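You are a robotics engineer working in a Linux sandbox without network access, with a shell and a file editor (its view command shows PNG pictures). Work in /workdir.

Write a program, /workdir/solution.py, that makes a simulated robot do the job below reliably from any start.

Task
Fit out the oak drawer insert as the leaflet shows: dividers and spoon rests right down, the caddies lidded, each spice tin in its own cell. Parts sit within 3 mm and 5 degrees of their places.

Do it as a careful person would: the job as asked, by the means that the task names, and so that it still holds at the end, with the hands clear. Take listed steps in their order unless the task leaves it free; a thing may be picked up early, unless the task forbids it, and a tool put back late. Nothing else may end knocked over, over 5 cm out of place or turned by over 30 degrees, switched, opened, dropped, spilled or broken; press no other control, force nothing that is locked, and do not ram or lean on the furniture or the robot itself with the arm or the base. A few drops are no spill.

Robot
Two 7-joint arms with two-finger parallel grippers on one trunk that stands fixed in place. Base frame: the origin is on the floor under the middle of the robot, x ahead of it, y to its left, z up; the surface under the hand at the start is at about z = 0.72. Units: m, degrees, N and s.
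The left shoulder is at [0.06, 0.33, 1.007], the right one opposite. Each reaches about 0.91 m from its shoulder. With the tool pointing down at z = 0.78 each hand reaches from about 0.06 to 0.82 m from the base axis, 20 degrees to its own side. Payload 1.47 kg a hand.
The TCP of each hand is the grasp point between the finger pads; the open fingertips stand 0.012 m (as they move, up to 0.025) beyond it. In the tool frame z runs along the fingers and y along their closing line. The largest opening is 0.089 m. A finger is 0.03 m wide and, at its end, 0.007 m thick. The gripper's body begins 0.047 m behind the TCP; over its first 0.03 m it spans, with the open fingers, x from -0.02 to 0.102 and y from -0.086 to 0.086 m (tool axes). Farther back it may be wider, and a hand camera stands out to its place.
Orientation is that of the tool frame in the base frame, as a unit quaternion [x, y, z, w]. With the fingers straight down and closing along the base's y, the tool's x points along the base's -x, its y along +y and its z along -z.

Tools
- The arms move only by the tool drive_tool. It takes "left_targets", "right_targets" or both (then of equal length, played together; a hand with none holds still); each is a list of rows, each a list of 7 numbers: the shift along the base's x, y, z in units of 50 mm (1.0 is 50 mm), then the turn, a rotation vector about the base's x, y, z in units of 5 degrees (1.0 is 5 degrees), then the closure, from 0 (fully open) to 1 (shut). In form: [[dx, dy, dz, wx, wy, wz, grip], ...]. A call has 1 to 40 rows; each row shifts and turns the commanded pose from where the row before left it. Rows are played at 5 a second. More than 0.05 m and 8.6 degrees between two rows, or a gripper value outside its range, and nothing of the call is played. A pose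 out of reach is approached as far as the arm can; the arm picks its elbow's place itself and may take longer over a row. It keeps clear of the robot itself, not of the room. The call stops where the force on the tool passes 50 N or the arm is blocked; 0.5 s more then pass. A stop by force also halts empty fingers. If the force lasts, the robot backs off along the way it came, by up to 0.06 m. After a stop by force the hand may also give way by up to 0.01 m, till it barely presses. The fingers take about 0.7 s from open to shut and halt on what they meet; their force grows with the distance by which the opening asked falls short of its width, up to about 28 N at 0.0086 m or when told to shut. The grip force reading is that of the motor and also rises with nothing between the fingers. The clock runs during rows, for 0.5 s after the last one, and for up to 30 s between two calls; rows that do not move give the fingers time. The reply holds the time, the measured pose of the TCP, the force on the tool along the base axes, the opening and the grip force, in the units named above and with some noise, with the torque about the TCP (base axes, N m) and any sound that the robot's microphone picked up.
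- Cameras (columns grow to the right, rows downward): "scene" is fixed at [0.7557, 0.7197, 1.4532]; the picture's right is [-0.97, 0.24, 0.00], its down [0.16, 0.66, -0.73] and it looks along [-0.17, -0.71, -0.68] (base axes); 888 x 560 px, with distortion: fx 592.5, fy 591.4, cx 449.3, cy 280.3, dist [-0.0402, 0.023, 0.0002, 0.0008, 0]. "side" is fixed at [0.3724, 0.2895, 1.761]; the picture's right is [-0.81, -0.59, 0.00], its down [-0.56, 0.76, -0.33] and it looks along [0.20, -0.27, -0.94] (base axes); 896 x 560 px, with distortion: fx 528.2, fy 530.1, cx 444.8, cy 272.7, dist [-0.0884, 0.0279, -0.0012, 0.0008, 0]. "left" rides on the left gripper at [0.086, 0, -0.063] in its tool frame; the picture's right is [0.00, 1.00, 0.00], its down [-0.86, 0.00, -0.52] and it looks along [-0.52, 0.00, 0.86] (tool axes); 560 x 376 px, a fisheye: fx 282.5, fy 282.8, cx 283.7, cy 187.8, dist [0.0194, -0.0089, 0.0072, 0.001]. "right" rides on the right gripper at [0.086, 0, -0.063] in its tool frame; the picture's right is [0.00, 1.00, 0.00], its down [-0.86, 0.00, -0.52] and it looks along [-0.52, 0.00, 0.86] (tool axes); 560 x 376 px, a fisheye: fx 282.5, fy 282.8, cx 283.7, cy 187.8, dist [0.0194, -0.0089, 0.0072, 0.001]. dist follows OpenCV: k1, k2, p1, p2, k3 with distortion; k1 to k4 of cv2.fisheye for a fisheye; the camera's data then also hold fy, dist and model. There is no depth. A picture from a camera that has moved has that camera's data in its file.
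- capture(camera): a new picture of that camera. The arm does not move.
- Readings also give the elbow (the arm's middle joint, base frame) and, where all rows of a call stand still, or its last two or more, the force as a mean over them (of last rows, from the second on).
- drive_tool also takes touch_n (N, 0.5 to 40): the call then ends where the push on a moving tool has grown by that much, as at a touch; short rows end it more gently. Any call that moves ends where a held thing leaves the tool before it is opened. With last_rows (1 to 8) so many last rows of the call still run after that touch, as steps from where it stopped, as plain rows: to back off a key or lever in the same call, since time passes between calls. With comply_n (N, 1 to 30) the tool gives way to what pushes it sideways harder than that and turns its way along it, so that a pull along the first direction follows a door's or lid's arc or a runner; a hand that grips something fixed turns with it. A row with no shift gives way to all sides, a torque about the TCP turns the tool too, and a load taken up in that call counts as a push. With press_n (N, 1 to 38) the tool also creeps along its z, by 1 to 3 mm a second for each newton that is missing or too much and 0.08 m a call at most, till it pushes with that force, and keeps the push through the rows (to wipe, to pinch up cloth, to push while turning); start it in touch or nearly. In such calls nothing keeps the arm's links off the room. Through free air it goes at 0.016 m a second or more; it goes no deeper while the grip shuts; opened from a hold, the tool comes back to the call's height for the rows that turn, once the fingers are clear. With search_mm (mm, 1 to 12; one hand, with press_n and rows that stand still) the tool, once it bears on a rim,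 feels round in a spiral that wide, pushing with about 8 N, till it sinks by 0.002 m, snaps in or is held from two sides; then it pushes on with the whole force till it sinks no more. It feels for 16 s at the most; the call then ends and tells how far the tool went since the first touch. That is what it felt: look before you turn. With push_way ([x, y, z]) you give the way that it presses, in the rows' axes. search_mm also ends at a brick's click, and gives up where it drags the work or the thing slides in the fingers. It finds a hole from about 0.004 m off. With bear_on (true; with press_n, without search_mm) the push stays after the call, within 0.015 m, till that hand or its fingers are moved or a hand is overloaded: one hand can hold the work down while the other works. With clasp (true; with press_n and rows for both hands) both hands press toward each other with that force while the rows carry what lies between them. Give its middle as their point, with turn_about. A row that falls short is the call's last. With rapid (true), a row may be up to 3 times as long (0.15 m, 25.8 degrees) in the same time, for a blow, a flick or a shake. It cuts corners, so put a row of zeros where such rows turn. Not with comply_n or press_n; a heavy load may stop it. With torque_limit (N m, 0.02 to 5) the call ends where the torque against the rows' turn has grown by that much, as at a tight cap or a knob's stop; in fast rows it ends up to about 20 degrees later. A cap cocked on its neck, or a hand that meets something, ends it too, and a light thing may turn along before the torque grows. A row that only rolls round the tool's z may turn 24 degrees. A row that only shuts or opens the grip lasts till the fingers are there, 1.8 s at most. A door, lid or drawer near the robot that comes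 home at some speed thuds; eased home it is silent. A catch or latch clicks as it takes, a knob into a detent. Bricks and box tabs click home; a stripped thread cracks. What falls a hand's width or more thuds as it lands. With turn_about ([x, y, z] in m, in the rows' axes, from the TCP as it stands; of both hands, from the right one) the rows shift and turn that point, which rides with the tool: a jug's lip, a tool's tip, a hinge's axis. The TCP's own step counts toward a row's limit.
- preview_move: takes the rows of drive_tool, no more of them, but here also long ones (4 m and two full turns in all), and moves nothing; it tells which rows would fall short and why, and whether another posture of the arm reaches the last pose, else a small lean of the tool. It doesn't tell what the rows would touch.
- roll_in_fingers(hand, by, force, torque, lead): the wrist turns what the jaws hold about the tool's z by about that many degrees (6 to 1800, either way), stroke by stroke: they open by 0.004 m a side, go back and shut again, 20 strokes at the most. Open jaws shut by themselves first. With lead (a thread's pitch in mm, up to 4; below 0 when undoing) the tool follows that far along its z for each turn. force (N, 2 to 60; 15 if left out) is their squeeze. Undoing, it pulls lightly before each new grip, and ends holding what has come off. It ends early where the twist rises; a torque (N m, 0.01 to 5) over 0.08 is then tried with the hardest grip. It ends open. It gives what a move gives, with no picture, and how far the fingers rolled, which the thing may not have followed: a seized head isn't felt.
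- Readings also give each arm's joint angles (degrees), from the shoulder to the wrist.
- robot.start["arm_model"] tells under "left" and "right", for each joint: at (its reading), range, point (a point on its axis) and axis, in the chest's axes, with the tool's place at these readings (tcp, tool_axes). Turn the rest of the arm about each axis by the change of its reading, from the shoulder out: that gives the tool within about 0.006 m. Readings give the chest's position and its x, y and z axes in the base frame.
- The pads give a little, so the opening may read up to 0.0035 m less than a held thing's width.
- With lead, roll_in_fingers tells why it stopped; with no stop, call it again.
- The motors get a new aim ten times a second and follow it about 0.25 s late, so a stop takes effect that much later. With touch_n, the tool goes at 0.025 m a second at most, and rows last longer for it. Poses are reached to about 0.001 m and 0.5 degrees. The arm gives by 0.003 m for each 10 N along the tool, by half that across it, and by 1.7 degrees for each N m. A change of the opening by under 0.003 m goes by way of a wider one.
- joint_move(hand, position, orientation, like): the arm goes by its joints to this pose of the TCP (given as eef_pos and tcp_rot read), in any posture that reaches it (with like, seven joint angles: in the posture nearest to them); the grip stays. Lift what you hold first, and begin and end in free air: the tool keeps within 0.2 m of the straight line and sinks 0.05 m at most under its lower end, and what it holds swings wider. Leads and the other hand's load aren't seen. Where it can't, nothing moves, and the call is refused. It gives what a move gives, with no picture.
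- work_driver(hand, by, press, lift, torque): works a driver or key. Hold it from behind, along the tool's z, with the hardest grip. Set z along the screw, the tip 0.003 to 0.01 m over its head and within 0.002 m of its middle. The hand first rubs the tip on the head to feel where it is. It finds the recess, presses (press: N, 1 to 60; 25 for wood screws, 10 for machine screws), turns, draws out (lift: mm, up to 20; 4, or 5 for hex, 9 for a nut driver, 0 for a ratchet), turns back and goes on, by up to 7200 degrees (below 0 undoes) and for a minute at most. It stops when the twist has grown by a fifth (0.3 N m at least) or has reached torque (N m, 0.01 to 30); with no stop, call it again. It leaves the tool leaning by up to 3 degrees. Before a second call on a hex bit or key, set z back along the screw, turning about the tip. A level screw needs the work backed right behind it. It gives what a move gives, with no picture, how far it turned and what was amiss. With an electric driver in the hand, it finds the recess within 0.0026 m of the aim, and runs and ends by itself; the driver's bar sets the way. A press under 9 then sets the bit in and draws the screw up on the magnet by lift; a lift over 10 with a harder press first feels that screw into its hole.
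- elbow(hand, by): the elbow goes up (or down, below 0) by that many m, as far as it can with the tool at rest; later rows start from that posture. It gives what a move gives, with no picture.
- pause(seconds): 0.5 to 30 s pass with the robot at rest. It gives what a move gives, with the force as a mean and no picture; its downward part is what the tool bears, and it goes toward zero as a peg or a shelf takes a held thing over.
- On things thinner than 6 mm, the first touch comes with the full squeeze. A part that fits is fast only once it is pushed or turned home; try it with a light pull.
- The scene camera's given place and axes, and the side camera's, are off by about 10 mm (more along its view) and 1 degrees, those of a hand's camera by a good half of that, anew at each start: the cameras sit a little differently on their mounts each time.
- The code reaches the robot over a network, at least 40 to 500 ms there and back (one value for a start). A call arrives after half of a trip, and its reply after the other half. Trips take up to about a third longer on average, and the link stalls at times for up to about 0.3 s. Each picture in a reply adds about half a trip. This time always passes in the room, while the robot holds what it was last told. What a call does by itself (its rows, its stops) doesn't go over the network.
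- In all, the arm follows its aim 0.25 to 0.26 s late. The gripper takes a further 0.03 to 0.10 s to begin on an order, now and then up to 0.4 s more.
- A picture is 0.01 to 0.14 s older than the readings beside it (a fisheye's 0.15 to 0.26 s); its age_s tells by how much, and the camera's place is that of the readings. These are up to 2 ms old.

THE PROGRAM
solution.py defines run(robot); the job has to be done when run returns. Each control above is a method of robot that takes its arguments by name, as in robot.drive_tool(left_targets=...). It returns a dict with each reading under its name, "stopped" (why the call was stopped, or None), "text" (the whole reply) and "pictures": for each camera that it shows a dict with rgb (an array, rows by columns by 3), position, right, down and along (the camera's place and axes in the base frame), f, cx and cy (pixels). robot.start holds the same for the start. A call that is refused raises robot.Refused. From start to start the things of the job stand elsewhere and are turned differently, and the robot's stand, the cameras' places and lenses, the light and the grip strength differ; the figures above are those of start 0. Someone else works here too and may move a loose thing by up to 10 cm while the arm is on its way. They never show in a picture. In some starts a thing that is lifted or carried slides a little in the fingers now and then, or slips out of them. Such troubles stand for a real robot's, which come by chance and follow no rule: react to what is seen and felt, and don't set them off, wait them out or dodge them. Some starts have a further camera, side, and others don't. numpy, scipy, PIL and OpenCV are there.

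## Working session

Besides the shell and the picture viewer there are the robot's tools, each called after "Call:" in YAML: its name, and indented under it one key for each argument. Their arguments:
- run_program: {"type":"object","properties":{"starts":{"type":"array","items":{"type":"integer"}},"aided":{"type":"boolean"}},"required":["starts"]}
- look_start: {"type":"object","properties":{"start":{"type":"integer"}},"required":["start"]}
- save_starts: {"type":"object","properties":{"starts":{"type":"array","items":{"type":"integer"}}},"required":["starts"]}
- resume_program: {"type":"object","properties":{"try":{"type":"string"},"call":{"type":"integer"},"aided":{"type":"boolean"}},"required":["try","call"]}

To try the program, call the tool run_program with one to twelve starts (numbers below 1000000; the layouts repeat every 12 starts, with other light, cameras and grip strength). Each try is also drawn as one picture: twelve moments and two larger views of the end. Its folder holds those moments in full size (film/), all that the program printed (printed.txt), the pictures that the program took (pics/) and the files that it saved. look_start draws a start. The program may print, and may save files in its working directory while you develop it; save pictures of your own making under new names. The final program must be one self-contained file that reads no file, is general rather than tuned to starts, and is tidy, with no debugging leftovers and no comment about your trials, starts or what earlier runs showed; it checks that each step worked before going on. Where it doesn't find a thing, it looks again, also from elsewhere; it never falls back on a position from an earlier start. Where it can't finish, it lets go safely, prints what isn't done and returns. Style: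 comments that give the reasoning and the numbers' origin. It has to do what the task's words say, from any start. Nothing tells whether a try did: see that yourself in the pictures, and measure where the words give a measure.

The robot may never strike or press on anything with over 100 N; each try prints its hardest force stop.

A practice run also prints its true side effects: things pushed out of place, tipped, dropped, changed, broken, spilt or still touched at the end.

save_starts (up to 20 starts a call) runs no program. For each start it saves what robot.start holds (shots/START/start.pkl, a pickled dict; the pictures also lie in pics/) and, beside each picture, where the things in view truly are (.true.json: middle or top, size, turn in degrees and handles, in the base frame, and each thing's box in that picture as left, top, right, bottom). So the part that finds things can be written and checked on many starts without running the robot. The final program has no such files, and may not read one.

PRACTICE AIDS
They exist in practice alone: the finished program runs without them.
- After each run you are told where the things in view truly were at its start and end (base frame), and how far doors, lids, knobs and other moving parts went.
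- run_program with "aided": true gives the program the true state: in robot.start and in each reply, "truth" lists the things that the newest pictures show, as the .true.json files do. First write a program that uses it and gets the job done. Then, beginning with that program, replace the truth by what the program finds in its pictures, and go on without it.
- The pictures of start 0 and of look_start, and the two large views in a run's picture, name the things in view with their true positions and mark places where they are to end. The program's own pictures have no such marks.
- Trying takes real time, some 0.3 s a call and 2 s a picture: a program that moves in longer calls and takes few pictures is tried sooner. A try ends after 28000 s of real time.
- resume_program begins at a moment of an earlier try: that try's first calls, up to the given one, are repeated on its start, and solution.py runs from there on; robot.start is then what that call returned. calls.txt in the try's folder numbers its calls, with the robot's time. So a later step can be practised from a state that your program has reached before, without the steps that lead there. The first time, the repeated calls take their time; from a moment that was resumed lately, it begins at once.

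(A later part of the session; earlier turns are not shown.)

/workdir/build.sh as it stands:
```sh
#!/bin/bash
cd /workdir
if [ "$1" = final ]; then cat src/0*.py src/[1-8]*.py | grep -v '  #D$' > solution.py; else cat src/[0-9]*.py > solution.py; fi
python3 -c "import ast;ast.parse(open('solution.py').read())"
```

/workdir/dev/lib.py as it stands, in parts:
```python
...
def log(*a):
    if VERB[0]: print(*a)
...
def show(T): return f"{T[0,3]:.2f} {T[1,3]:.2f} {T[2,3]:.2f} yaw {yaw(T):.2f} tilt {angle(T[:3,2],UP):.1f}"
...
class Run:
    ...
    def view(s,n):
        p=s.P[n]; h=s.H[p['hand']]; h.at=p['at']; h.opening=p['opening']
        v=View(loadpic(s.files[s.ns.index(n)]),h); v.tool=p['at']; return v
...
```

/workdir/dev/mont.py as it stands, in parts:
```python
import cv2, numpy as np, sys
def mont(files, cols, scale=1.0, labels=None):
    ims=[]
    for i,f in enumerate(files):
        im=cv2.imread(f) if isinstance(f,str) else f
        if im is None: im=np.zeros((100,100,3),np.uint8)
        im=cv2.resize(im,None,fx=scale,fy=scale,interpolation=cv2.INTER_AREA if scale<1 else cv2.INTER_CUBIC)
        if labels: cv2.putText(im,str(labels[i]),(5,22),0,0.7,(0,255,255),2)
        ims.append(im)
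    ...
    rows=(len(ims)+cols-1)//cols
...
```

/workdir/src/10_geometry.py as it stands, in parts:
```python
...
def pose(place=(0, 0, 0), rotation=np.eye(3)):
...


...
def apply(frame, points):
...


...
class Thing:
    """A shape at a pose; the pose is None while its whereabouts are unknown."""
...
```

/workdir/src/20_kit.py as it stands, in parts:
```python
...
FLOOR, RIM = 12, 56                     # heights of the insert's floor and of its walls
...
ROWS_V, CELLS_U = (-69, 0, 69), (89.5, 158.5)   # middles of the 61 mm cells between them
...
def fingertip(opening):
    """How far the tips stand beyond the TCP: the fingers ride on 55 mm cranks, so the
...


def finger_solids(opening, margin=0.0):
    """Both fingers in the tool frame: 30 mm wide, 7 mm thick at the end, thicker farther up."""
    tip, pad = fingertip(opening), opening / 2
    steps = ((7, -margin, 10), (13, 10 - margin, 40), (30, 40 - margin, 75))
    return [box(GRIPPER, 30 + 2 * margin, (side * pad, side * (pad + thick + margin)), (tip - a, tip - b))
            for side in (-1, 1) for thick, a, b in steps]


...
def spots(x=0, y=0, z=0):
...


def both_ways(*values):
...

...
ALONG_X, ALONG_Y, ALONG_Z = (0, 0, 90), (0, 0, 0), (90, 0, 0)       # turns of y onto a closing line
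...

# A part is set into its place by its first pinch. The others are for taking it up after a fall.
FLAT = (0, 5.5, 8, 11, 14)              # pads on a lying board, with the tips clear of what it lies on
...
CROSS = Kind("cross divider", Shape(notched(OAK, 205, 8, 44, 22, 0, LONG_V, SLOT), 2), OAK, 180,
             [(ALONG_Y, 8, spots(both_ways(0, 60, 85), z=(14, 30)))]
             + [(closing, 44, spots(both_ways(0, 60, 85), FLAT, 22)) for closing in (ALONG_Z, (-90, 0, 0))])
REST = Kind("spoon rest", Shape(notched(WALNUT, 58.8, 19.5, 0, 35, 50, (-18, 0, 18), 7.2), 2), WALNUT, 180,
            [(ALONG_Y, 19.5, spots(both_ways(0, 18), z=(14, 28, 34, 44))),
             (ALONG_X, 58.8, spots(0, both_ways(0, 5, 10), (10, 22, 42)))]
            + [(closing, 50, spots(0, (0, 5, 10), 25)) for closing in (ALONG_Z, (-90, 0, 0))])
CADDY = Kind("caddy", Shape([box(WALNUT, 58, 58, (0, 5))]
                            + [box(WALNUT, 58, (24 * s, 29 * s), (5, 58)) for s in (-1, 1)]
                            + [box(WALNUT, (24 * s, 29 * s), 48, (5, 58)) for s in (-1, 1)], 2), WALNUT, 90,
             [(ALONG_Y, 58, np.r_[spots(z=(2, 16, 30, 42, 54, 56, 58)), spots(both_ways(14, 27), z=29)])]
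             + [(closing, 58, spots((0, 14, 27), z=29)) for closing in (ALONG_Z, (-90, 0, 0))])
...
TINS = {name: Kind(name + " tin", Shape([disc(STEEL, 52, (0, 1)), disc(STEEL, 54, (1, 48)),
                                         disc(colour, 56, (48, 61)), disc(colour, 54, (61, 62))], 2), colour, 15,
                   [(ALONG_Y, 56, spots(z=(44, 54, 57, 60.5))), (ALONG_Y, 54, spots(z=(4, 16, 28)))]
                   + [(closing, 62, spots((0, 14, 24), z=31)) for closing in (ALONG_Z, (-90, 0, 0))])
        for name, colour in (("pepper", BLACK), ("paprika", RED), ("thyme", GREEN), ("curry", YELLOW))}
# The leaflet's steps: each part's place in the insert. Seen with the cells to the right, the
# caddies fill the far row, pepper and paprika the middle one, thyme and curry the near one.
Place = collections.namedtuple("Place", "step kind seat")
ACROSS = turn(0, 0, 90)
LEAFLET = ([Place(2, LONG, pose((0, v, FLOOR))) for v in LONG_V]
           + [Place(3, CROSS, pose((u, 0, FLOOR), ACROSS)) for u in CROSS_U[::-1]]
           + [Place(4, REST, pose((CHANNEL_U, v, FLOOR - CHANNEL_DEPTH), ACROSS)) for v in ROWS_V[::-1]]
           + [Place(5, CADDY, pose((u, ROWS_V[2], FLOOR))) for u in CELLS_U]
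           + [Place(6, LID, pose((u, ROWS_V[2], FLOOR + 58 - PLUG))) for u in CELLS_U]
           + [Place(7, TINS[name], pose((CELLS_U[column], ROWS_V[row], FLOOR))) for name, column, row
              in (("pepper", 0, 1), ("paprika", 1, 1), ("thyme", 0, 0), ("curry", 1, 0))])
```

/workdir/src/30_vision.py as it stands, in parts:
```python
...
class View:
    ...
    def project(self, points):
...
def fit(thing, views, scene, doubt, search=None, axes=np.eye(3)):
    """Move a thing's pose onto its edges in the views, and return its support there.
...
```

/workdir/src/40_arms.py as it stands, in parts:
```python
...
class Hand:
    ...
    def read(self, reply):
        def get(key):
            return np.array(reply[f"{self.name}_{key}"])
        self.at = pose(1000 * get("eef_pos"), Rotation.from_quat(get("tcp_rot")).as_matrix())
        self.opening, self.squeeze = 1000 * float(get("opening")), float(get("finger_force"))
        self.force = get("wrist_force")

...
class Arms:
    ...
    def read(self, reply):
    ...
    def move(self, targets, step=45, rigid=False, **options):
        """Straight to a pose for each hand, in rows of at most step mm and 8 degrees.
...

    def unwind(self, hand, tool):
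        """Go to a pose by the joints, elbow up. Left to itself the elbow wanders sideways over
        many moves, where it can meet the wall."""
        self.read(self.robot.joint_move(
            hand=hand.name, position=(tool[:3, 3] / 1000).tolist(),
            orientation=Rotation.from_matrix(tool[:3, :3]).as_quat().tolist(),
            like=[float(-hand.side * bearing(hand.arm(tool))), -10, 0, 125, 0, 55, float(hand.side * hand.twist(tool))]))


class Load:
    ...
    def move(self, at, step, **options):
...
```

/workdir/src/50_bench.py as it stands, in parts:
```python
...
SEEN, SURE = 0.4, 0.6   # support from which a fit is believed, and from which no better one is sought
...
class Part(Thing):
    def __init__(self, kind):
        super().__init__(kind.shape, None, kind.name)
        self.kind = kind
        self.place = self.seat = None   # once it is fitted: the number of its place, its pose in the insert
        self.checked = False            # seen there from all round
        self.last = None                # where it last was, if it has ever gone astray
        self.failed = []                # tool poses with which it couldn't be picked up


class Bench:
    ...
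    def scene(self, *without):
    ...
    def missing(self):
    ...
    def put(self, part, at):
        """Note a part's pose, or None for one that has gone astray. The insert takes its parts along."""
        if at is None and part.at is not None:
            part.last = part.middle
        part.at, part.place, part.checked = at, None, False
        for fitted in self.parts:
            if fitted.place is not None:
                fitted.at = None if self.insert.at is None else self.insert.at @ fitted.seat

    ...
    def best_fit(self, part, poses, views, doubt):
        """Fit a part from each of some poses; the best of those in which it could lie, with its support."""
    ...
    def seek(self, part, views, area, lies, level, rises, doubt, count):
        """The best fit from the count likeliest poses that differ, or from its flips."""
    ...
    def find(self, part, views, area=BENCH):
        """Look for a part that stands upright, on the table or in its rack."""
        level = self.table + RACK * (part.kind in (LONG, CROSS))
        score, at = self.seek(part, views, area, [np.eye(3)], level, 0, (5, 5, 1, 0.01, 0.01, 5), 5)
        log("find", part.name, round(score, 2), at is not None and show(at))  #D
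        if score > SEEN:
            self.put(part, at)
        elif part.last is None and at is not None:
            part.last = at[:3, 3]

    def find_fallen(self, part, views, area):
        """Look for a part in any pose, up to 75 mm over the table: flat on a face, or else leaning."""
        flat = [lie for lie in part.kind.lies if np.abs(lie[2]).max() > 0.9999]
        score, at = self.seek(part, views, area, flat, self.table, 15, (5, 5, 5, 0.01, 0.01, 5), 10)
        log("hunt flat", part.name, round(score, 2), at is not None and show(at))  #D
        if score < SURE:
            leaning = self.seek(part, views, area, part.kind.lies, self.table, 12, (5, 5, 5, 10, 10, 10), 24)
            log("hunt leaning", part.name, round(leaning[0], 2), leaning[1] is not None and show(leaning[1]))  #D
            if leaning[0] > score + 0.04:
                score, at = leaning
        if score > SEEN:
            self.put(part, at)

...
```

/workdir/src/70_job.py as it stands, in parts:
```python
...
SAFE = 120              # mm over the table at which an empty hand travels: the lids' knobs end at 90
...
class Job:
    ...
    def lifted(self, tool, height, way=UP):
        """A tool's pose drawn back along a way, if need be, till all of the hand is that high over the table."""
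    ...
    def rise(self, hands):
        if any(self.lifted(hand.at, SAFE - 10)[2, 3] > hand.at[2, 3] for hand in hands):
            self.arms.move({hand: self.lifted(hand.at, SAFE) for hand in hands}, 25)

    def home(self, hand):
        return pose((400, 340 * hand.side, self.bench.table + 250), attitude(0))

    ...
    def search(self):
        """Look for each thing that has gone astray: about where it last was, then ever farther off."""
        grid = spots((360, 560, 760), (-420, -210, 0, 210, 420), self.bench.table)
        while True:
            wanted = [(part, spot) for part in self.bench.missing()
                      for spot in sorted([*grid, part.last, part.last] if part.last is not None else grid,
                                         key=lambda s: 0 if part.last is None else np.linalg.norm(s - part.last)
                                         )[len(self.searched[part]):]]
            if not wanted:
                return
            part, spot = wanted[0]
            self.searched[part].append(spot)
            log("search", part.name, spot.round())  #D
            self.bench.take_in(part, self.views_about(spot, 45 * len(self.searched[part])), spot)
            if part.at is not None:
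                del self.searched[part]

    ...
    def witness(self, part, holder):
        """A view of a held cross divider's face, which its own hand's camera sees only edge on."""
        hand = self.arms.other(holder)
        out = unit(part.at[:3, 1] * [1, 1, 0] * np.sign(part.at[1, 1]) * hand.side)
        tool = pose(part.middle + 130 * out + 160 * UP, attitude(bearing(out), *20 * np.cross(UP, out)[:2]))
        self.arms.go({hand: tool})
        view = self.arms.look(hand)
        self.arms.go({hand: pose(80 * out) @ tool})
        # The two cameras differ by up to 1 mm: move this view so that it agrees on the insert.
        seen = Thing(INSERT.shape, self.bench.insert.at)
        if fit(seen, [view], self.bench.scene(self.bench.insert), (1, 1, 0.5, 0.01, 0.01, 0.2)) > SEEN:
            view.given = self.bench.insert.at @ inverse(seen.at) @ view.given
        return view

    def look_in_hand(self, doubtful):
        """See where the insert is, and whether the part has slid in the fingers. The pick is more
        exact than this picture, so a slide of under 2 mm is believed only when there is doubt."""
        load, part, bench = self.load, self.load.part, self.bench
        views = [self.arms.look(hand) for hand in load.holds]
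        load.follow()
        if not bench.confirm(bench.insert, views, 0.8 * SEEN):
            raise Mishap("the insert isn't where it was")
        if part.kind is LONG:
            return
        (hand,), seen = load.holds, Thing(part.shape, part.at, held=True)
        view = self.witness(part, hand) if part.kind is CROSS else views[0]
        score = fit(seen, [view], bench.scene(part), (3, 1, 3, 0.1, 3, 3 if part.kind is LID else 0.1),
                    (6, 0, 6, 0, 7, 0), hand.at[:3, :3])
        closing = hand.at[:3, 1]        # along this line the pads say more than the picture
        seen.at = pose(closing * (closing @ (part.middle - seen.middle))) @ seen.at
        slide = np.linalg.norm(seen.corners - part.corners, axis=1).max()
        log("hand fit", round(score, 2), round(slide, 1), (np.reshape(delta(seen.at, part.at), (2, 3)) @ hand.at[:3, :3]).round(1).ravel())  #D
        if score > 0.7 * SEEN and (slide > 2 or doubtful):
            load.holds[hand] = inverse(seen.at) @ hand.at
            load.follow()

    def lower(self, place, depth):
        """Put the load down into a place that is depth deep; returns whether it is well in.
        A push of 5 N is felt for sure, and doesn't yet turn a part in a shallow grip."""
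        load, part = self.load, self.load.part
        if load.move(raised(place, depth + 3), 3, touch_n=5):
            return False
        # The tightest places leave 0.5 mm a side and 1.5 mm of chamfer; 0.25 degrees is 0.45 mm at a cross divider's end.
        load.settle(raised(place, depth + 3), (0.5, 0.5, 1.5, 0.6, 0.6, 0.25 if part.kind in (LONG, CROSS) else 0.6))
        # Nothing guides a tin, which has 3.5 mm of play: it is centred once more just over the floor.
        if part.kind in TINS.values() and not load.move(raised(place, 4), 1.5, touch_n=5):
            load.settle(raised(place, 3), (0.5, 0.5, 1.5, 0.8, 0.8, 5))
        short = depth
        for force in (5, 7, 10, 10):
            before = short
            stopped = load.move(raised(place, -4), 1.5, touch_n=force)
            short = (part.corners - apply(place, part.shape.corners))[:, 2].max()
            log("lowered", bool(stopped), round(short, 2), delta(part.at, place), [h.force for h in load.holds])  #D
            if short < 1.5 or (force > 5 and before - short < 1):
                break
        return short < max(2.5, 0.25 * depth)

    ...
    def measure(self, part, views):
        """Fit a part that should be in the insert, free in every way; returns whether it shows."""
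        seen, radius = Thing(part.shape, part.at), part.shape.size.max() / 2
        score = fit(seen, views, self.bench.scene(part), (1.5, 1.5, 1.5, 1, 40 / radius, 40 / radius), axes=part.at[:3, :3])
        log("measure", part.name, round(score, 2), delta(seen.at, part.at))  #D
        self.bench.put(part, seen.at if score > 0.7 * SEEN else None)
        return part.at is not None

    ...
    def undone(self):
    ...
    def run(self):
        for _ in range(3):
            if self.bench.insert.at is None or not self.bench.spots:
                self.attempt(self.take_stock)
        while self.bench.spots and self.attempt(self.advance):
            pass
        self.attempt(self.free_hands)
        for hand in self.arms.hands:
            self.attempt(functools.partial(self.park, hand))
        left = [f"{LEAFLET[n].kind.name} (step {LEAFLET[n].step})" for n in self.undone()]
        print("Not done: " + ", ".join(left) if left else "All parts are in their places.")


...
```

View /workdir/view/a.png

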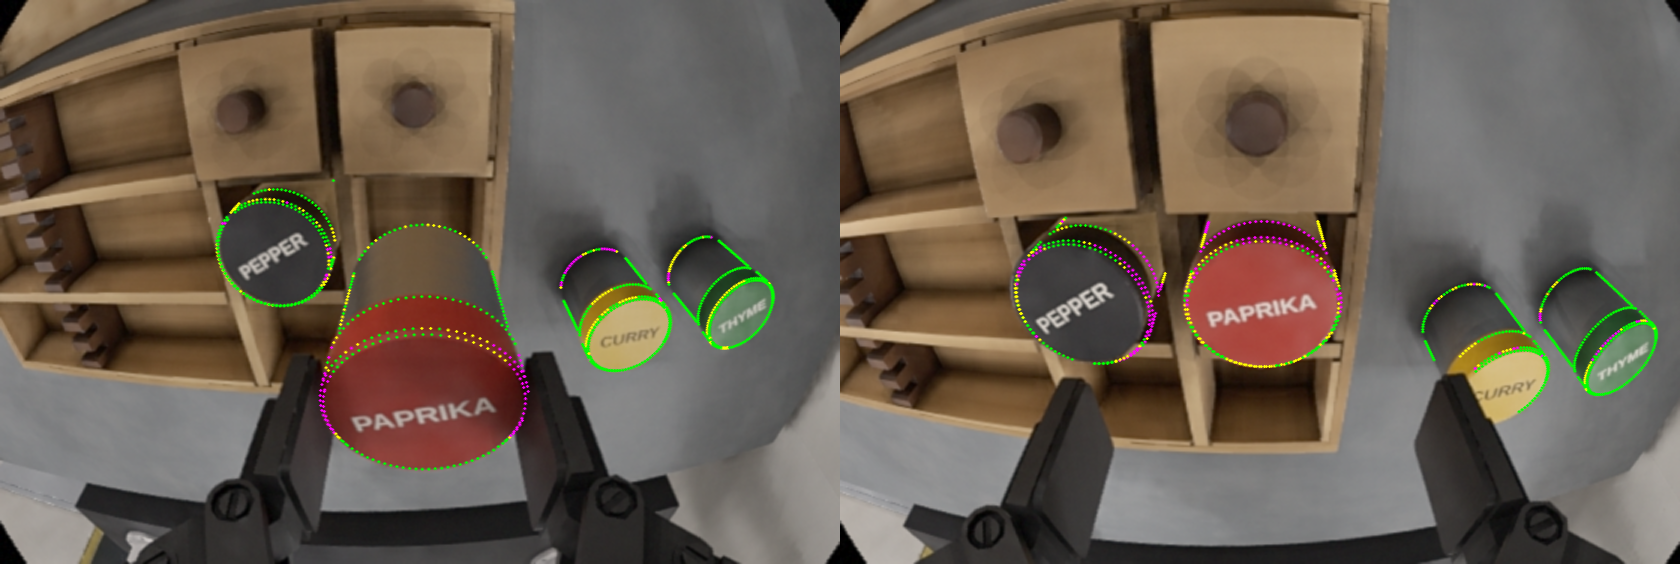

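```bash
cd /workdir; ./raw 012 0 44 74 r | grep '>' | awk '{print $2,$5,$6,$7,$(NF-3),$(NF-2),$(NF-1),$NF}' | tr '\n' ';' | sed 's/, / /g'; echo; for s in 0 8; do grep -o 'j\[[^]]*\]' runs/012_start$s/log.txt | tr -d 'j[],' | awk 'NR%2==0{print int(-$4/25)*25}' | sort -n | uniq -c | tr '\n' ';'; echo; done; cd dev; cat > t13.py <<'E'
from lib import *
R=Run('012_start8'); ims=[]
for n in (777,763):
    v=R.view(n)
    im=(np.clip(v.rgb/255*2,0,1)**0.6*255).astype(np.uint8)[:,:,::-1]
    k=4; im=cv2.resize(im,None,fx=k,fy=k,interpolation=cv2.INTER_CUBIC)
    o=R.P[n]['opening']; tip=fingertip(o)
    for s in (-1,1):
      for x in (15,):
        for prof,col in (([(0,0),(7,0),(7,10),(13,10),(13,40)],(0,255,0)),):
            P=apply(v.tool,[(x,s*(o/2+t),tip-d) for t,d in prof]); px=(v.project(P)+0.5)*k
            cv2.polylines(im,[px.astype(np.int32)],False,col,1)
    ims.append(im[210*k:360*k,100*k:470*k])
cv2.imwrite('/workdir/view/a.png',np.vstack(ims))
E
python3 t13.py
```

```text
c44 [561.5 -188.5 907.7] j[-19 21 32 -312];c45 [561.7 -188.1 907.7] j[-19 21 32 -312];c47 [540.2 -22.3 931.1] j[-10 34 54 -266];c48 [539.3 -21.9 930.5] j[-10 34 54 -266];c50 [451.2 -122.2 890.0] j[-11 38 36 -317];c51 [451.2 -121.7 890.3] j[-11 38 37 -317];c53 [570.2 -146.2 870.0] j[-12 49 -108 -281];c54 [570.2 -146.4 870.3] j[-12 49 -108 -281];c56 [592.7 -66.3 864.4] j[-12 56 -103 -225];c57 [592.1 -66.8 860.0] j[-11 56 -103 -225];c58 [591.9 -66.8 859.8] j[-11 56 -103 -222];c60 [552.2 -138.9 863.6] j[-40 37 15 -239];c61 [553.2 -137.7 850.9] j[-39 35 14 -234];c62 [552.9 -137.4 851.0] j[-39 35 14 -232];c64 [552.4 -136.9 865.2] j[-40 37 15 -240];c65 [573.2 -117.8 870.7] j[-50 58 94 -179];c66 [573.0 -117.6 870.6] j[-50 58 94 -184];c68 [573.8 -188.2 868.7] j[-60 62 108 -147];c69 [572.1 -187.5 859.9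] j[-60 61 109 -146];c70 [572.0 -187.7 859.8] j[-60 61 109 -146];c72 [398.0 -338.8 970.6] j[-54 81 35 -537];c73 [400.1 -340.0 969.7] j[0 64 -2 -325];c74 [399.9 -340.3 969.8] j[0 64 -2 -325];
      3 125;      2 175;      5 200;     22 225;     29 250;     53 275;    119 300;    218 325;      8 350;      2 425;      1 525;
      3 125;      2 150;      4 200;     47 225;     24 250;     86 275;    124 300;    419 325;      8 350;      1 525;
```

View /workdir/view/a.png

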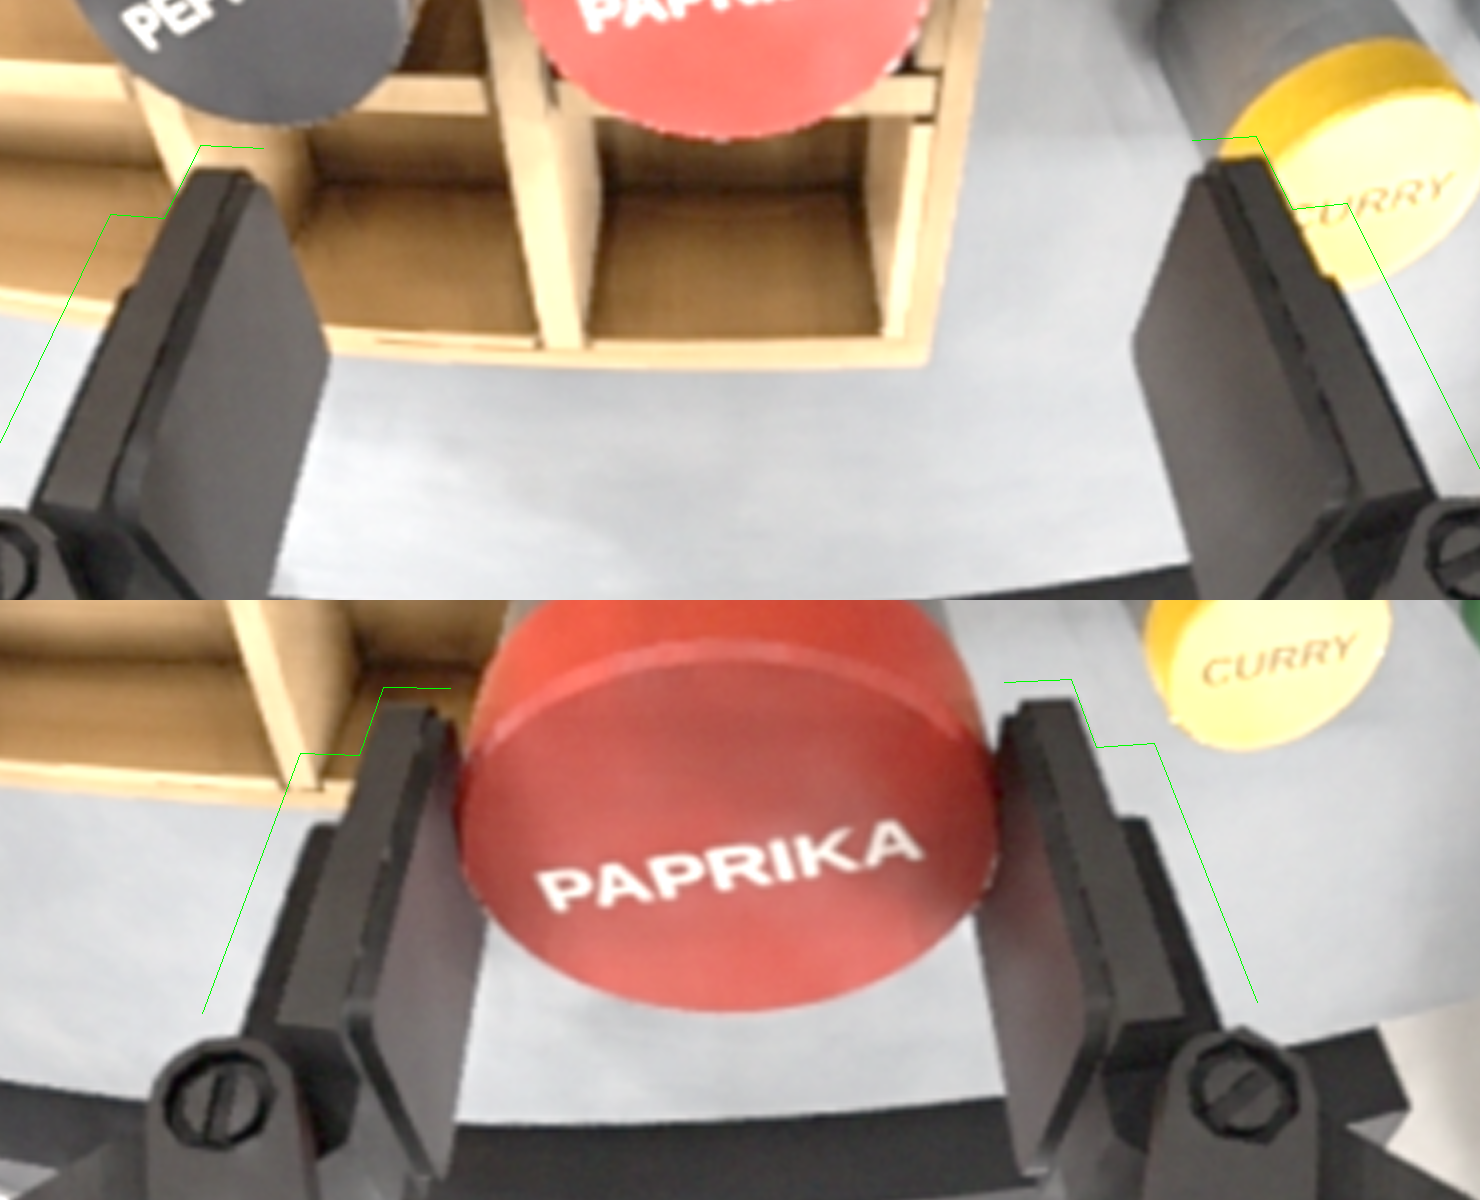

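```bash
cd /workdir; python3 - <<'E'
import re
def sub(f,a,b,n=1):
    s=open(f).read(); assert s.count(a)>=1,(f,a); open(f,'w').write(s.replace(a,b) if n==0 else s.replace(a,b,n))
k='src/20_kit.py'
sub(k,'''    """Both fingers in the tool frame: 30 mm wide, 7 mm thick at the end, thicker farther up."""
    tip, pad = fingertip(opening), opening / 2
    steps = ((7, -margin, 10), (13, 10 - margin, 40), (30, 40 - margin, 75))''','''    """Both fingers in the tool frame: 30 mm wide and 7 mm thick, with a rib from 6 mm up, then a joint."""
    tip, pad = fingertip(opening), opening / 2
    steps = ((7, -margin, 6), (13, 6 - margin, 40), (30, 40 - margin, 75))''')
sub(k,"[(ALONG_Y, 56, spots(z=(44, 54, 57, 60.5))), (ALONG_Y","[(ALONG_Y, 56, spots(both_ways(0, 8), z=(44, 54, 57, 60.5))), (ALONG_Y")
sub(k,"# A part is set into its place by its first pinch. The others are for taking it up after a fall.","# Each kind's first pinch is the usual one; the others are for tight spots and for fallen parts.")
sub(k,'''           + [Place(7, TINS[name], pose((CELLS_U[column], ROWS_V[row], FLOOR))) for name, column, row''','''           + [Place(8 - row, TINS[name], pose((CELLS_U[column], ROWS_V[row], FLOOR))) for name, column, row''')
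sub(k,'''# caddies fill the far row, pepper and paprika the middle one, thyme and curry the near one.''','''# caddies fill the far row, pepper and paprika the middle one, thyme and curry the near one.
# The tins' step counts as two here: the middle row is checked while fingers still fit in beside it.''')
a='src/40_arms.py'
sub(a,'''        self.force = get("wrist_force")''','''        self.force, self.swivel = get("wrist_force"), get("joint angles")[2]''')
sub(a,'''    def unwind(self, hand, tool):
        """Go to a pose by the joints, elbow up. Left to itself the elbow wanders sideways over
        many moves, where it can meet the wall."""''','''    def raise_elbow(self, hand):
        """Left to itself the elbow wanders sideways over many moves, where it can meet the wall."""
        if abs(hand.swivel) > 20:
            self.read(self.robot.elbow(hand=hand.name, by=0.2))

    def unwind(self, hand, tool):
        """Go to a pose by the joints, into the plain posture: elbow up, wrist in mid-range."""''')
b='src/50_bench.py'
sub(b,"self.last = None                # where it last was, if it has ever gone astray","self.last = None                # its last pose, if it has ever gone astray")
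sub(b,"part.last = part.middle","part.last = part.at")
sub(b,"part.last = at[:3, 3]","part.last = at")
sub(b,'''        """Look for a part in any pose, up to 75 mm over the table: flat on a face, or else leaning."""
        flat = [lie for lie in part.kind.lies if np.abs(lie[2]).max() > 0.9999]
        score, at = self.seek(part, views, area, flat, self.table, 15, (5, 5, 5, 0.01, 0.01, 5), 10)
        log("hunt flat", part.name, round(score, 2), at is not None and show(at))  #D
        if score < SURE:
            leaning = self.seek(part, views, area, part.kind.lies, self.table, 12, (5, 5, 5, 10, 10, 10), 24)
            log("hunt leaning", part.name, round(leaning[0], 2), leaning[1] is not None and show(leaning[1]))  #D
            if leaning[0] > score + 0.04:
                score, at = leaning
        if score > SEEN:''','''        """Look for a part in any pose, up to 75 mm over the table: about as it last was, flat on
        a face, or else leaning. A likelier way to lie wins unless another fits clearly better."""
        flat = [lie for lie in part.kind.lies if np.abs(lie[2]).max() > 0.9999]
        free, level = (5, 5, 5, 10, 10, 10), (5, 5, 5, 0.01, 0.01, 5)
        score, at = (0.0, None) if part.last is None else self.best_fit(part, [part.last], views, free)
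        for lies, rises, doubt, count in ((flat, 15, level, 10), (part.kind.lies, 12, free, 24)):
            if score < SURE:
                found = self.seek(part, views, area, lies, self.table, rises, doubt, count)
                log("hunt", count, part.name, round(found[0], 2), found[1] is not None and show(found[1]))  #D
                if found[0] > score + 0.04:
                    score, at = found
        log("fallen", part.name, round(score, 2), at is not None and show(at))  #D
        if score > SEEN:''')
j='src/70_job.py'
sub(j,'''            self.arms.move({hand: self.lifted(hand.at, SAFE) for hand in hands}, 25)
''','''            self.arms.move({hand: self.lifted(hand.at, SAFE) for hand in hands}, 25)
        for hand in hands:
            self.arms.raise_elbow(hand)
''')
sub(j,'''        grid = spots((360, 560, 760), (-420, -210, 0, 210, 420), self.bench.table)
        while True:
            wanted = [(part, spot) for part in self.bench.missing()
                      for spot in sorted([*grid, part.last, part.last] if part.last is not None else grid,
                                         key=lambda s: 0 if part.last is None else np.linalg.norm(s - part.last)
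                                         )[len(self.searched[part]):]]
''','''        def stations(part):
            grid = spots((360, 560, 760), (-420, -210, 0, 210, 420), self.bench.table)
            last = grid[0] if part.last is None else apply(part.last, part.shape.middle)
            return [last, last] + sorted(grid, key=lambda spot: np.linalg.norm(spot - last))

        while True:
            wanted = [(part, spot) for part in self.bench.missing() for spot in stations(part)[len(self.searched[part]):]]
''')
sub(j,'''        """A view of a held cross divider's face, which its own hand's camera sees only edge on."""''','''        """A view of a held board's face, which its own hand's camera sees only edge on."""''')
sub(j,"exact than this picture, so a slide of under 2 mm is believed only when there is doubt.","exact than this picture, so a slide of under 2.8 mm is believed only when there is doubt.")
sub(j,"self.witness(part, hand) if part.kind is CROSS else views[0]","self.witness(part, hand) if part.kind in (CROSS, REST) else views[0]")
sub(j,"(slide > 2 or doubtful)","(slide > (1.8 if part.kind in (CROSS, REST) else 2.8) or doubtful)")
sub(j,'''        # Nothing guides a tin, which has 3.5 mm of play: it is centred once more just over the floor.
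        if part.kind in TINS.values() and not''','''        # Little guides a tin or a caddy (3.5 and 1.5 mm of play): it is centred once more just over the floor.
        if part.kind in (CADDY, *TINS.values()) and not''')
sub(j,'''        """Fit a part that should be in the insert, free in every way; returns whether it shows."""
        seen, radius = Thing(part.shape, part.at), part.shape.size.max() / 2
        score = fit(seen, views, self.bench.scene(part), (1.5, 1.5, 1.5, 1, 40 / radius, 40 / radius), axes=part.at[:3, :3])''','''        """Fit a part that should be in the insert; returns whether it shows. One view can't tell
        height and lean from place, so those are left free only where there are views all round."""
        seen, swing = Thing(part.shape, part.at), 80 / part.shape.size.max()
        doubt = (1.5, 1.5, 1.5, 1, swing, swing) if len(views) > 2 else (1.5, 1.5, 0.01, 0.01, 0.01, swing)
        score = fit(seen, views, self.bench.scene(part), doubt, axes=part.at[:3, :3])''')
sub(j,'''left = [f"{LEAFLET[n].kind.name} (step {LEAFLET[n].step})" for n in self.undone()]''','''left = [LEAFLET[n].kind.name for n in self.undone()]''')
E
cd dev; cat t6.py; time python3 t6.py | cut -c1-250
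```

```text
from lib import *
for n in map(int,sys.argv[1:]):
    j=truejob(n); b=j.bench; out=[]
    for i,(step,kind,seat) in enumerate(LEAFLET):
        part=min([p for p in b.parts if p.kind is kind and p.place is None],key=lambda p: np.linalg.norm(p.middle[:2] - (300, 0)))
        t0=time.time(); pl=j.planner.into(part,j.target(i)); dt=time.time()-t0
        if pl is None: out.append(kind.name[:4]+' NONE'); part.at=j.target(i)
        else:
            h=list(pl.holds)[-1]; t=part.at@pl.holds[h]
            out.append('%s %s%.0f w%.0f t%.0f z%.0f%s %.0fs'%(kind.name[:2],h.name[0],pl.cost,pl.width,angle(t[:3,2],-UP),kind.shape.high[2]-apply(pl.holds[h],[0,0,fingertip(pl.width)])[2],' x%.0f'%np.hypot(*apply(pl.holds[h],[0,0,fingertip(pl.width)-8])[:2]) if kind is not LONG and np.hypot(*apply(pl.holds[h],[0,0,fingertip(pl.width)-8])[:2])>1 else '',dt)); part.at=pl.place
        j.accept(part,i)
    print(n,'|'.join(out).replace(' 0s',''),flush=True)
real	0m0.632s
user	0m0.786s
sys	0m0.028s
```

```bash
cd /workdir/dev; (python3 t6.py 0 1 2 3 4 5 > /tmp/a.txt & python3 t6.py 6 7 8 9 10 11 > /tmp/b.txt; wait); cat /tmp/a.txt /tmp/b.txt | sed 's/ t0//g; s/ w8//g; s/ w56//g; s/ w58//g; s/ w16//g; s/ w20//g; s/ [0-9]s//g' | cut -c1-260
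```

```text
0 lo r18 t15 z19|lo r31 t20 z19|cr l6 z22|cr l6 z22|sp l7 z30|sp l6 z30|sp l8 t22 z13|ca r11 z10|ca r11 z10|li r11 t15 z7|li r11 t8 z10|pe r9 z13|pa r10 z13 x8|th r9 z13|cu r9 z13
1 lo r15 t15 z19|lo r31 t20 z19|cr l6 z22|cr l6 z22|sp l6 z30|sp l7 z30|sp l7 z30|ca r10 z10|ca r11 z10|li r11 t15 z7|li r11 t8 z10|pe r9 z13|pa r10 z13 x8|th r9 z13|cu r9 z13
2 lo r15 t15 z19|lo r31 t20 z19|cr l6 z22|cr l6 z22|sp l6 z30|sp l6 z24|sp l6 z30|ca r12 t8 z8|ca r11 z10|li r11 t15 z7|li r11 t8 z10|pe r9 z13|pa r10 z13 x8|th r9 z13|cu r9 z13
3 lo r15 t15 z19|lo r31 t20 z19|cr l7 t15 z22|cr l6 z22|sp l7 z30|sp l6 z30|sp l7 t8 z30|ca r10 z10|ca r12 z10|li r11 t15 z7|li r11 t8 z10|pe r9 z13|pa r10 z13 x8|th r9 z13|cu r9 z13
4 lo r15 t15 z19|lo r31 t20 z19|cr l6 z22|cr l6 z22|sp l6 z30|sp l7 z30|sp l6 z30|ca r10 z10|ca r12 z10|li r11 t15 z7|li r11 t15 z7|pe r9 z13|pa r10 z13 x8|th r9 z13|cu r9 z13
5 lo r15 t15 z19|lo r31 t20 z19|cr l6 z22|cr l6 z22|sp l6 z30|sp l6 z30|sp l7 t15 z30|ca r10 z10|ca r11 z10|li r11 t15 z7|li r11 t8 z10|pe r9 z13|pa r10 z13 x8|th r9 z13|cu r9 z13
6 lo r16 t15 z19|lo r31 t20 z19|cr l7 t15 z22|cr l6 z22|sp l7 z30|sp l6 z24|sp l6 z30|ca r11 t8 z8|ca r11 z10|li r11 t15 z7|li r11 t15 z7|pe r9 z13|pa r10 z13 x8|th r9 z13|cu r9 z13
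7 lo r15 t15 z19|lo r31 t20 z19|cr l6 t8 z22|cr l6 z22|sp l6 z30|sp l7 z30|sp l8 t15 z30|ca r10 z10|ca r11 z10|li r11 t15 z7|li r11 t8 z10|pe r9 z13|pa r10 z13 x8|th r9 z13|cu r9 z13
8 lo r18 t10 z19|lo r31 t20 z19|cr l7 t15 z22|cr l6 z22|sp l7 t8 z30|sp l6 z30|sp l6 z30|ca r13 z10|ca r11 z10|li r11 t15 z7|li r11 t8 z10|pe r9 z13|pa r10 z13 x8|th r9 z13|cu r9 z13
9 lo r15 t15 z19|lo r31 t20 z19|cr l6 t8 z22|cr l6 z22|sp l7 z30|sp l6 z30|sp l6 t8 z30|ca r10 z10|ca r12 z10|li r11 t15 z7|li r11 t15 z7|pe r9 z13|pa r10 z13 x8|th r9 z13|cu r9 z13
10 lo r15 t15 z19|lo r31 t20 z19|cr l6 t8 z22|cr l6 z22|sp l7 z30|sp l6 z30|sp l9 t22 z23|ca r11 z10|ca r11 z10|li r11 t15 z7|li r11 t15 z7|pe r9 z13|pa r10 z13 x8|th r9 z13|cu r9 z13
11 lo r15 t15 z19|lo r31 t20 z19|cr l7 t8 z22|cr l6 z22|sp l6 z30|sp l6 z30|sp l7 t8 z30|ca r10 z10|ca r12 t8 z8|li r11 t15 z7|li r11 t8 z10|pe r9 z13|pa r10 z13 x8|th r9 z13|cu r9 z13
```

```bash
cd /workdir; ./build.sh
```

```text
(no output)
```

Call:
run_program:
  starts: [11,12,13,14]
  aided: true

```text
start 11: the program ran to its end; ended at 1430 s after 861 calls; force stops 0; side effects: none; picture: runs/013_start11/film.png
truly, at the start (base frame, m): oak drawer insert middle [0.571, -0.001, 0.748], turned -81.0 degrees; long divider middle [0.75, -0.01, 0.747], turned -90.0 degrees; cross divider middle [0.615, 0.29, 0.747], turned 0.0 degrees; long divider middle [0.792, -0.01, 0.747], turned -90.0 degrees; cross divider middle [0.615, 0.246, 0.747], turned 0.0 degrees; spoon rest middle [0.454, 0.272, 0.745], turned 33.0 degrees; spoon rest middle [0.625, 0.372, 0.745], turned 17.0 degrees; spoon rest middle [0.757, 0.39, 0.745], turned -22.0 degrees; pepper tin middle [0.402, -0.307, 0.751], turned -93.0 degrees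; paprika tin middle [0.611, -0.292, 0.751], turned -102.0 degrees; thyme tin middle [0.524, -0.373, 0.751], turned -117.0 degrees; curry tin middle [0.5, -0.28, 0.751], turned -77.0 degrees; walnut caddy middle [0.696, -0.294, 0.749], turned -90.0 degrees; caddy lid middle [0.787, -0.28, 0.733], turned -87.0 degrees; walnut caddy middle [0.635, -0.401, 0.749], turned -88.0 degrees; caddy lid middle [0.75, -0.399, 0.733], turned -91.0 degrees
truly, at the end (base frame, m): oak drawer insert middle [0.571, -0.001, 0.748], turned -81.0 degrees; long divider middle [0.537, -0.006, 0.754], turned -81.0 degrees; cross divider middle [0.58, -0.055, 0.754], turned 9.0 degrees; long divider middle [0.605, 0.005, 0.754], turned -81.0 degrees; cross divider middle [0.591, -0.123, 0.754], turned 9.0 degrees; spoon rest middle [0.624, 0.103, 0.751], turned 9.0 degrees; spoon rest middle [0.556, 0.093, 0.751], turned 10.0 degrees; spoon rest middle [0.488, 0.082, 0.751], turned -171.0 degrees; pepper tin middle [0.584, -0.089, 0.763], turned -86.0 degrees; paprika tin middle [0.596, -0.157, 0.763], turned -96.0 degrees; thyme tin middle [0.518, -0.1, 0.763], turned -113.0 degrees; curry tin middle [0.528, -0.168, 0.763], turned -70.0 degrees; walnut caddy middle [0.655, -0.078, 0.761], turned -81.0 degrees; caddy lid middle [0.655, -0.077, 0.797], turned -81.0 degrees; walnut caddy middle [0.665, -0.146, 0.761], turned -81.0 degrees; caddy lid middle [0.665, -0.145, 0.797], turned -81.0 degrees
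Mishap: the spoon rest has left the fingers
Mishap: the pepper tin has left the fingers
Mishap: the pepper tin isn't seen in its place
All parts are in their places.

start 12: the program ran to its end; ended at 1909 s after 907 calls; force stops 1, the hardest at 50 N; side effects: none; picture: runs/013_start12/film.png
truly, at the start (base frame, m): oak drawer insert middle [0.571, -0.001, 0.748], turned -104.0 degrees; long divider middle [0.75, -0.01, 0.747], turned -90.0 degrees; cross divider middle [0.615, 0.29, 0.747], turned 0.0 degrees; long divider middle [0.792, -0.01, 0.747], turned -90.0 degrees; cross divider middle [0.615, 0.246, 0.747], turned 0.0 degrees; spoon rest middle [0.5, 0.394, 0.745], turned 17.0 degrees; spoon rest middle [0.578, 0.396, 0.745], turned -3.0 degrees; spoon rest middle [0.81, 0.336, 0.745], turned 7.0 degrees; pepper tin middle [0.427, -0.318, 0.751], turned -61.0 degrees; paprika tin middle [0.607, -0.272, 0.751], turned -94.0 degrees; thyme tin middle [0.54, -0.347, 0.751], turned -89.0 degrees; curry tin middle [0.52, -0.273, 0.751], turned -92.0 degrees; walnut caddy middle [0.694, -0.278, 0.749], turned -85.0 degrees; caddy lid middle [0.773, -0.291, 0.733], turned -92.0 degrees; walnut caddy middle [0.633, -0.378, 0.749], turned -102.0 degrees; caddy lid middle [0.738, -0.397, 0.733], turned -102.0 degrees
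truly, at the end (base frame, m): oak drawer insert middle [0.571, -0.001, 0.748], turned -104.0 degrees; long divider middle [0.538, 0.007, 0.754], turned -104.0 degrees; cross divider middle [0.558, -0.055, 0.754], turned -14.0 degrees; long divider middle [0.604, -0.009, 0.754], turned -104.0 degrees; cross divider middle [0.541, -0.121, 0.754], turned -14.0 degrees; spoon rest middle [0.66, 0.074, 0.751], turned -14.0 degrees; spoon rest middle [0.594, 0.09, 0.751], turned -14.0 degrees; spoon rest middle [0.527, 0.106, 0.751], turned -14.0 degrees; pepper tin middle [0.55, -0.088, 0.763], turned -62.0 degrees; paprika tin middle [0.533, -0.156, 0.763], turned -94.0 degrees; thyme tin middle [0.482, -0.072, 0.763], turned -90.0 degrees; curry tin middle [0.466, -0.139, 0.763], turned -94.0 degrees; walnut caddy middle [0.618, -0.105, 0.761], turned -104.0 degrees; caddy lid middle [0.618, -0.105, 0.797], turned -103.0 degrees; walnut caddy middle [0.601, -0.172, 0.761], turned -104.0 degrees; caddy lid middle [0.601, -0.172, 0.797], turned -104.0 degrees
Mishap: a move didn't arrive (it fell short)
All parts are in their places.

start 13: the program ran to its end; ended at 1567 s after 788 calls; force stops 0; side effects: none; picture: runs/013_start13/film.png
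truly, at the start (base frame, m): oak drawer insert middle [0.565, 0.016, 0.748], turned -97.0 degrees; long divider middle [0.75, -0.01, 0.747], turned -90.0 degrees; cross divider middle [0.615, 0.29, 0.747], turned 0.0 degrees; long divider middle [0.792, -0.01, 0.747], turned -90.0 degrees; cross divider middle [0.615, 0.246, 0.747], turned 0.0 degrees; spoon rest middle [0.54, 0.407, 0.745], turned 39.0 degrees; spoon rest middle [0.501, 0.335, 0.745], turned -16.0 degrees; spoon rest middle [0.677, 0.386, 0.745], turned 36.0 degrees; pepper tin middle [0.432, -0.271, 0.751], turned -56.0 degrees; paprika tin middle [0.609, -0.254, 0.751], turned -102.0 degrees; thyme tin middle [0.469, -0.382, 0.751], turned -92.0 degrees; curry tin middle [0.518, -0.293, 0.751], turned -95.0 degrees; walnut caddy middle [0.688, -0.25, 0.749], turned -88.0 degrees; caddy lid middle [0.794, -0.286, 0.733], turned -93.0 degrees; walnut caddy middle [0.697, -0.35, 0.749], turned -101.0 degrees; caddy lid middle [0.728, -0.439, 0.733], turned -101.0 degrees
truly, at the end (base frame, m): oak drawer insert middle [0.565, 0.016, 0.748], turned -96.0 degrees; long divider middle [0.531, 0.02, 0.754], turned -96.0 degrees; cross divider middle [0.559, -0.038, 0.754], turned -6.0 degrees; long divider middle [0.6, 0.012, 0.754], turned -97.0 degrees; cross divider middle [0.552, -0.107, 0.754], turned -6.0 degrees; spoon rest middle [0.577, 0.11, 0.751], turned -6.0 degrees; spoon rest middle [0.645, 0.102, 0.751], turned -6.0 degrees; spoon rest middle [0.508, 0.118, 0.751], turned -6.0 degrees; pepper tin middle [0.556, -0.072, 0.763], turned -59.0 degrees; paprika tin middle [0.548, -0.142, 0.763], turned -106.0 degrees; thyme tin middle [0.487, -0.065, 0.763], turned -95.0 degrees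; curry tin middle [0.478, -0.133, 0.763], turned -114.0 degrees; walnut caddy middle [0.624, -0.08, 0.761], turned -96.0 degrees; caddy lid middle [0.625, -0.079, 0.797], turned -96.0 degrees; walnut caddy middle [0.616, -0.149, 0.761], turned -97.0 degrees; caddy lid middle [0.616, -0.149, 0.797], turned -97.0 degrees
Mishap: the spoon rest has left the fingers
Mishap: the curry tin has left the fingers
All parts are in their places.

start 14: the program ran to its end; ended at 1287 s after 745 calls; force stops 0; side effects: none; picture: runs/013_start14/film.png
truly, at the start (base frame, m): oak drawer insert middle [0.551, 0.01, 0.748], turned -100.0 degrees; long divider middle [0.75, -0.01, 0.747], turned -90.0 degrees; cross divider middle [0.615, 0.29, 0.747], turned 0.0 degrees; long divider middle [0.792, -0.01, 0.747], turned -90.0 degrees; cross divider middle [0.615, 0.246, 0.747], turned 0.0 degrees; spoon rest middle [0.457, 0.275, 0.745], turned -10.0 degrees; spoon rest middle [0.527, 0.333, 0.745], turned 19.0 degrees; spoon rest middle [0.609, 0.372, 0.745], turned -23.0 degrees; pepper tin middle [0.418, -0.333, 0.751], turned -53.0 degrees; paprika tin middle [0.613, -0.262, 0.751], turned -96.0 degrees; thyme tin middle [0.579, -0.389, 0.751], turned -116.0 degrees; curry tin middle [0.534, -0.269, 0.751], turned -97.0 degrees; walnut caddy middle [0.689, -0.278, 0.749], turned -91.0 degrees; caddy lid middle [0.781, -0.264, 0.733], turned -95.0 degrees; walnut caddy middle [0.674, -0.359, 0.749], turned -106.0 degrees; caddy lid middle [0.686, -0.457, 0.733], turned -122.0 degrees
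truly, at the end (base frame, m): oak drawer insert middle [0.551, 0.009, 0.748], turned -100.0 degrees; long divider middle [0.517, 0.015, 0.754], turned -100.0 degrees; cross divider middle [0.541, -0.045, 0.754], turned -10.0 degrees; long divider middle [0.585, 0.003, 0.754], turned -100.0 degrees; cross divider middle [0.53, -0.113, 0.754], turned -10.0 degrees; spoon rest middle [0.636, 0.091, 0.751], turned -10.0 degrees; spoon rest middle [0.568, 0.102, 0.751], turned -10.0 degrees; spoon rest middle [0.498, 0.115, 0.751], turned -10.0 degrees; pepper tin middle [0.536, -0.079, 0.763], turned -48.0 degrees; paprika tin middle [0.524, -0.147, 0.763], turned -100.0 degrees; thyme tin middle [0.469, -0.068, 0.763], turned -119.0 degrees; curry tin middle [0.457, -0.135, 0.763], turned -104.0 degrees; walnut caddy middle [0.605, -0.091, 0.761], turned -100.0 degrees; caddy lid middle [0.604, -0.091, 0.797], turned -100.0 degrees; walnut caddy middle [0.592, -0.158, 0.761], turned -100.0 degrees; caddy lid middle [0.592, -0.158, 0.797], turned -100.0 degrees
Mishap: the thyme tin has left the fingers
Mishap: the curry tin has left the fingers
All parts are in their places.
```

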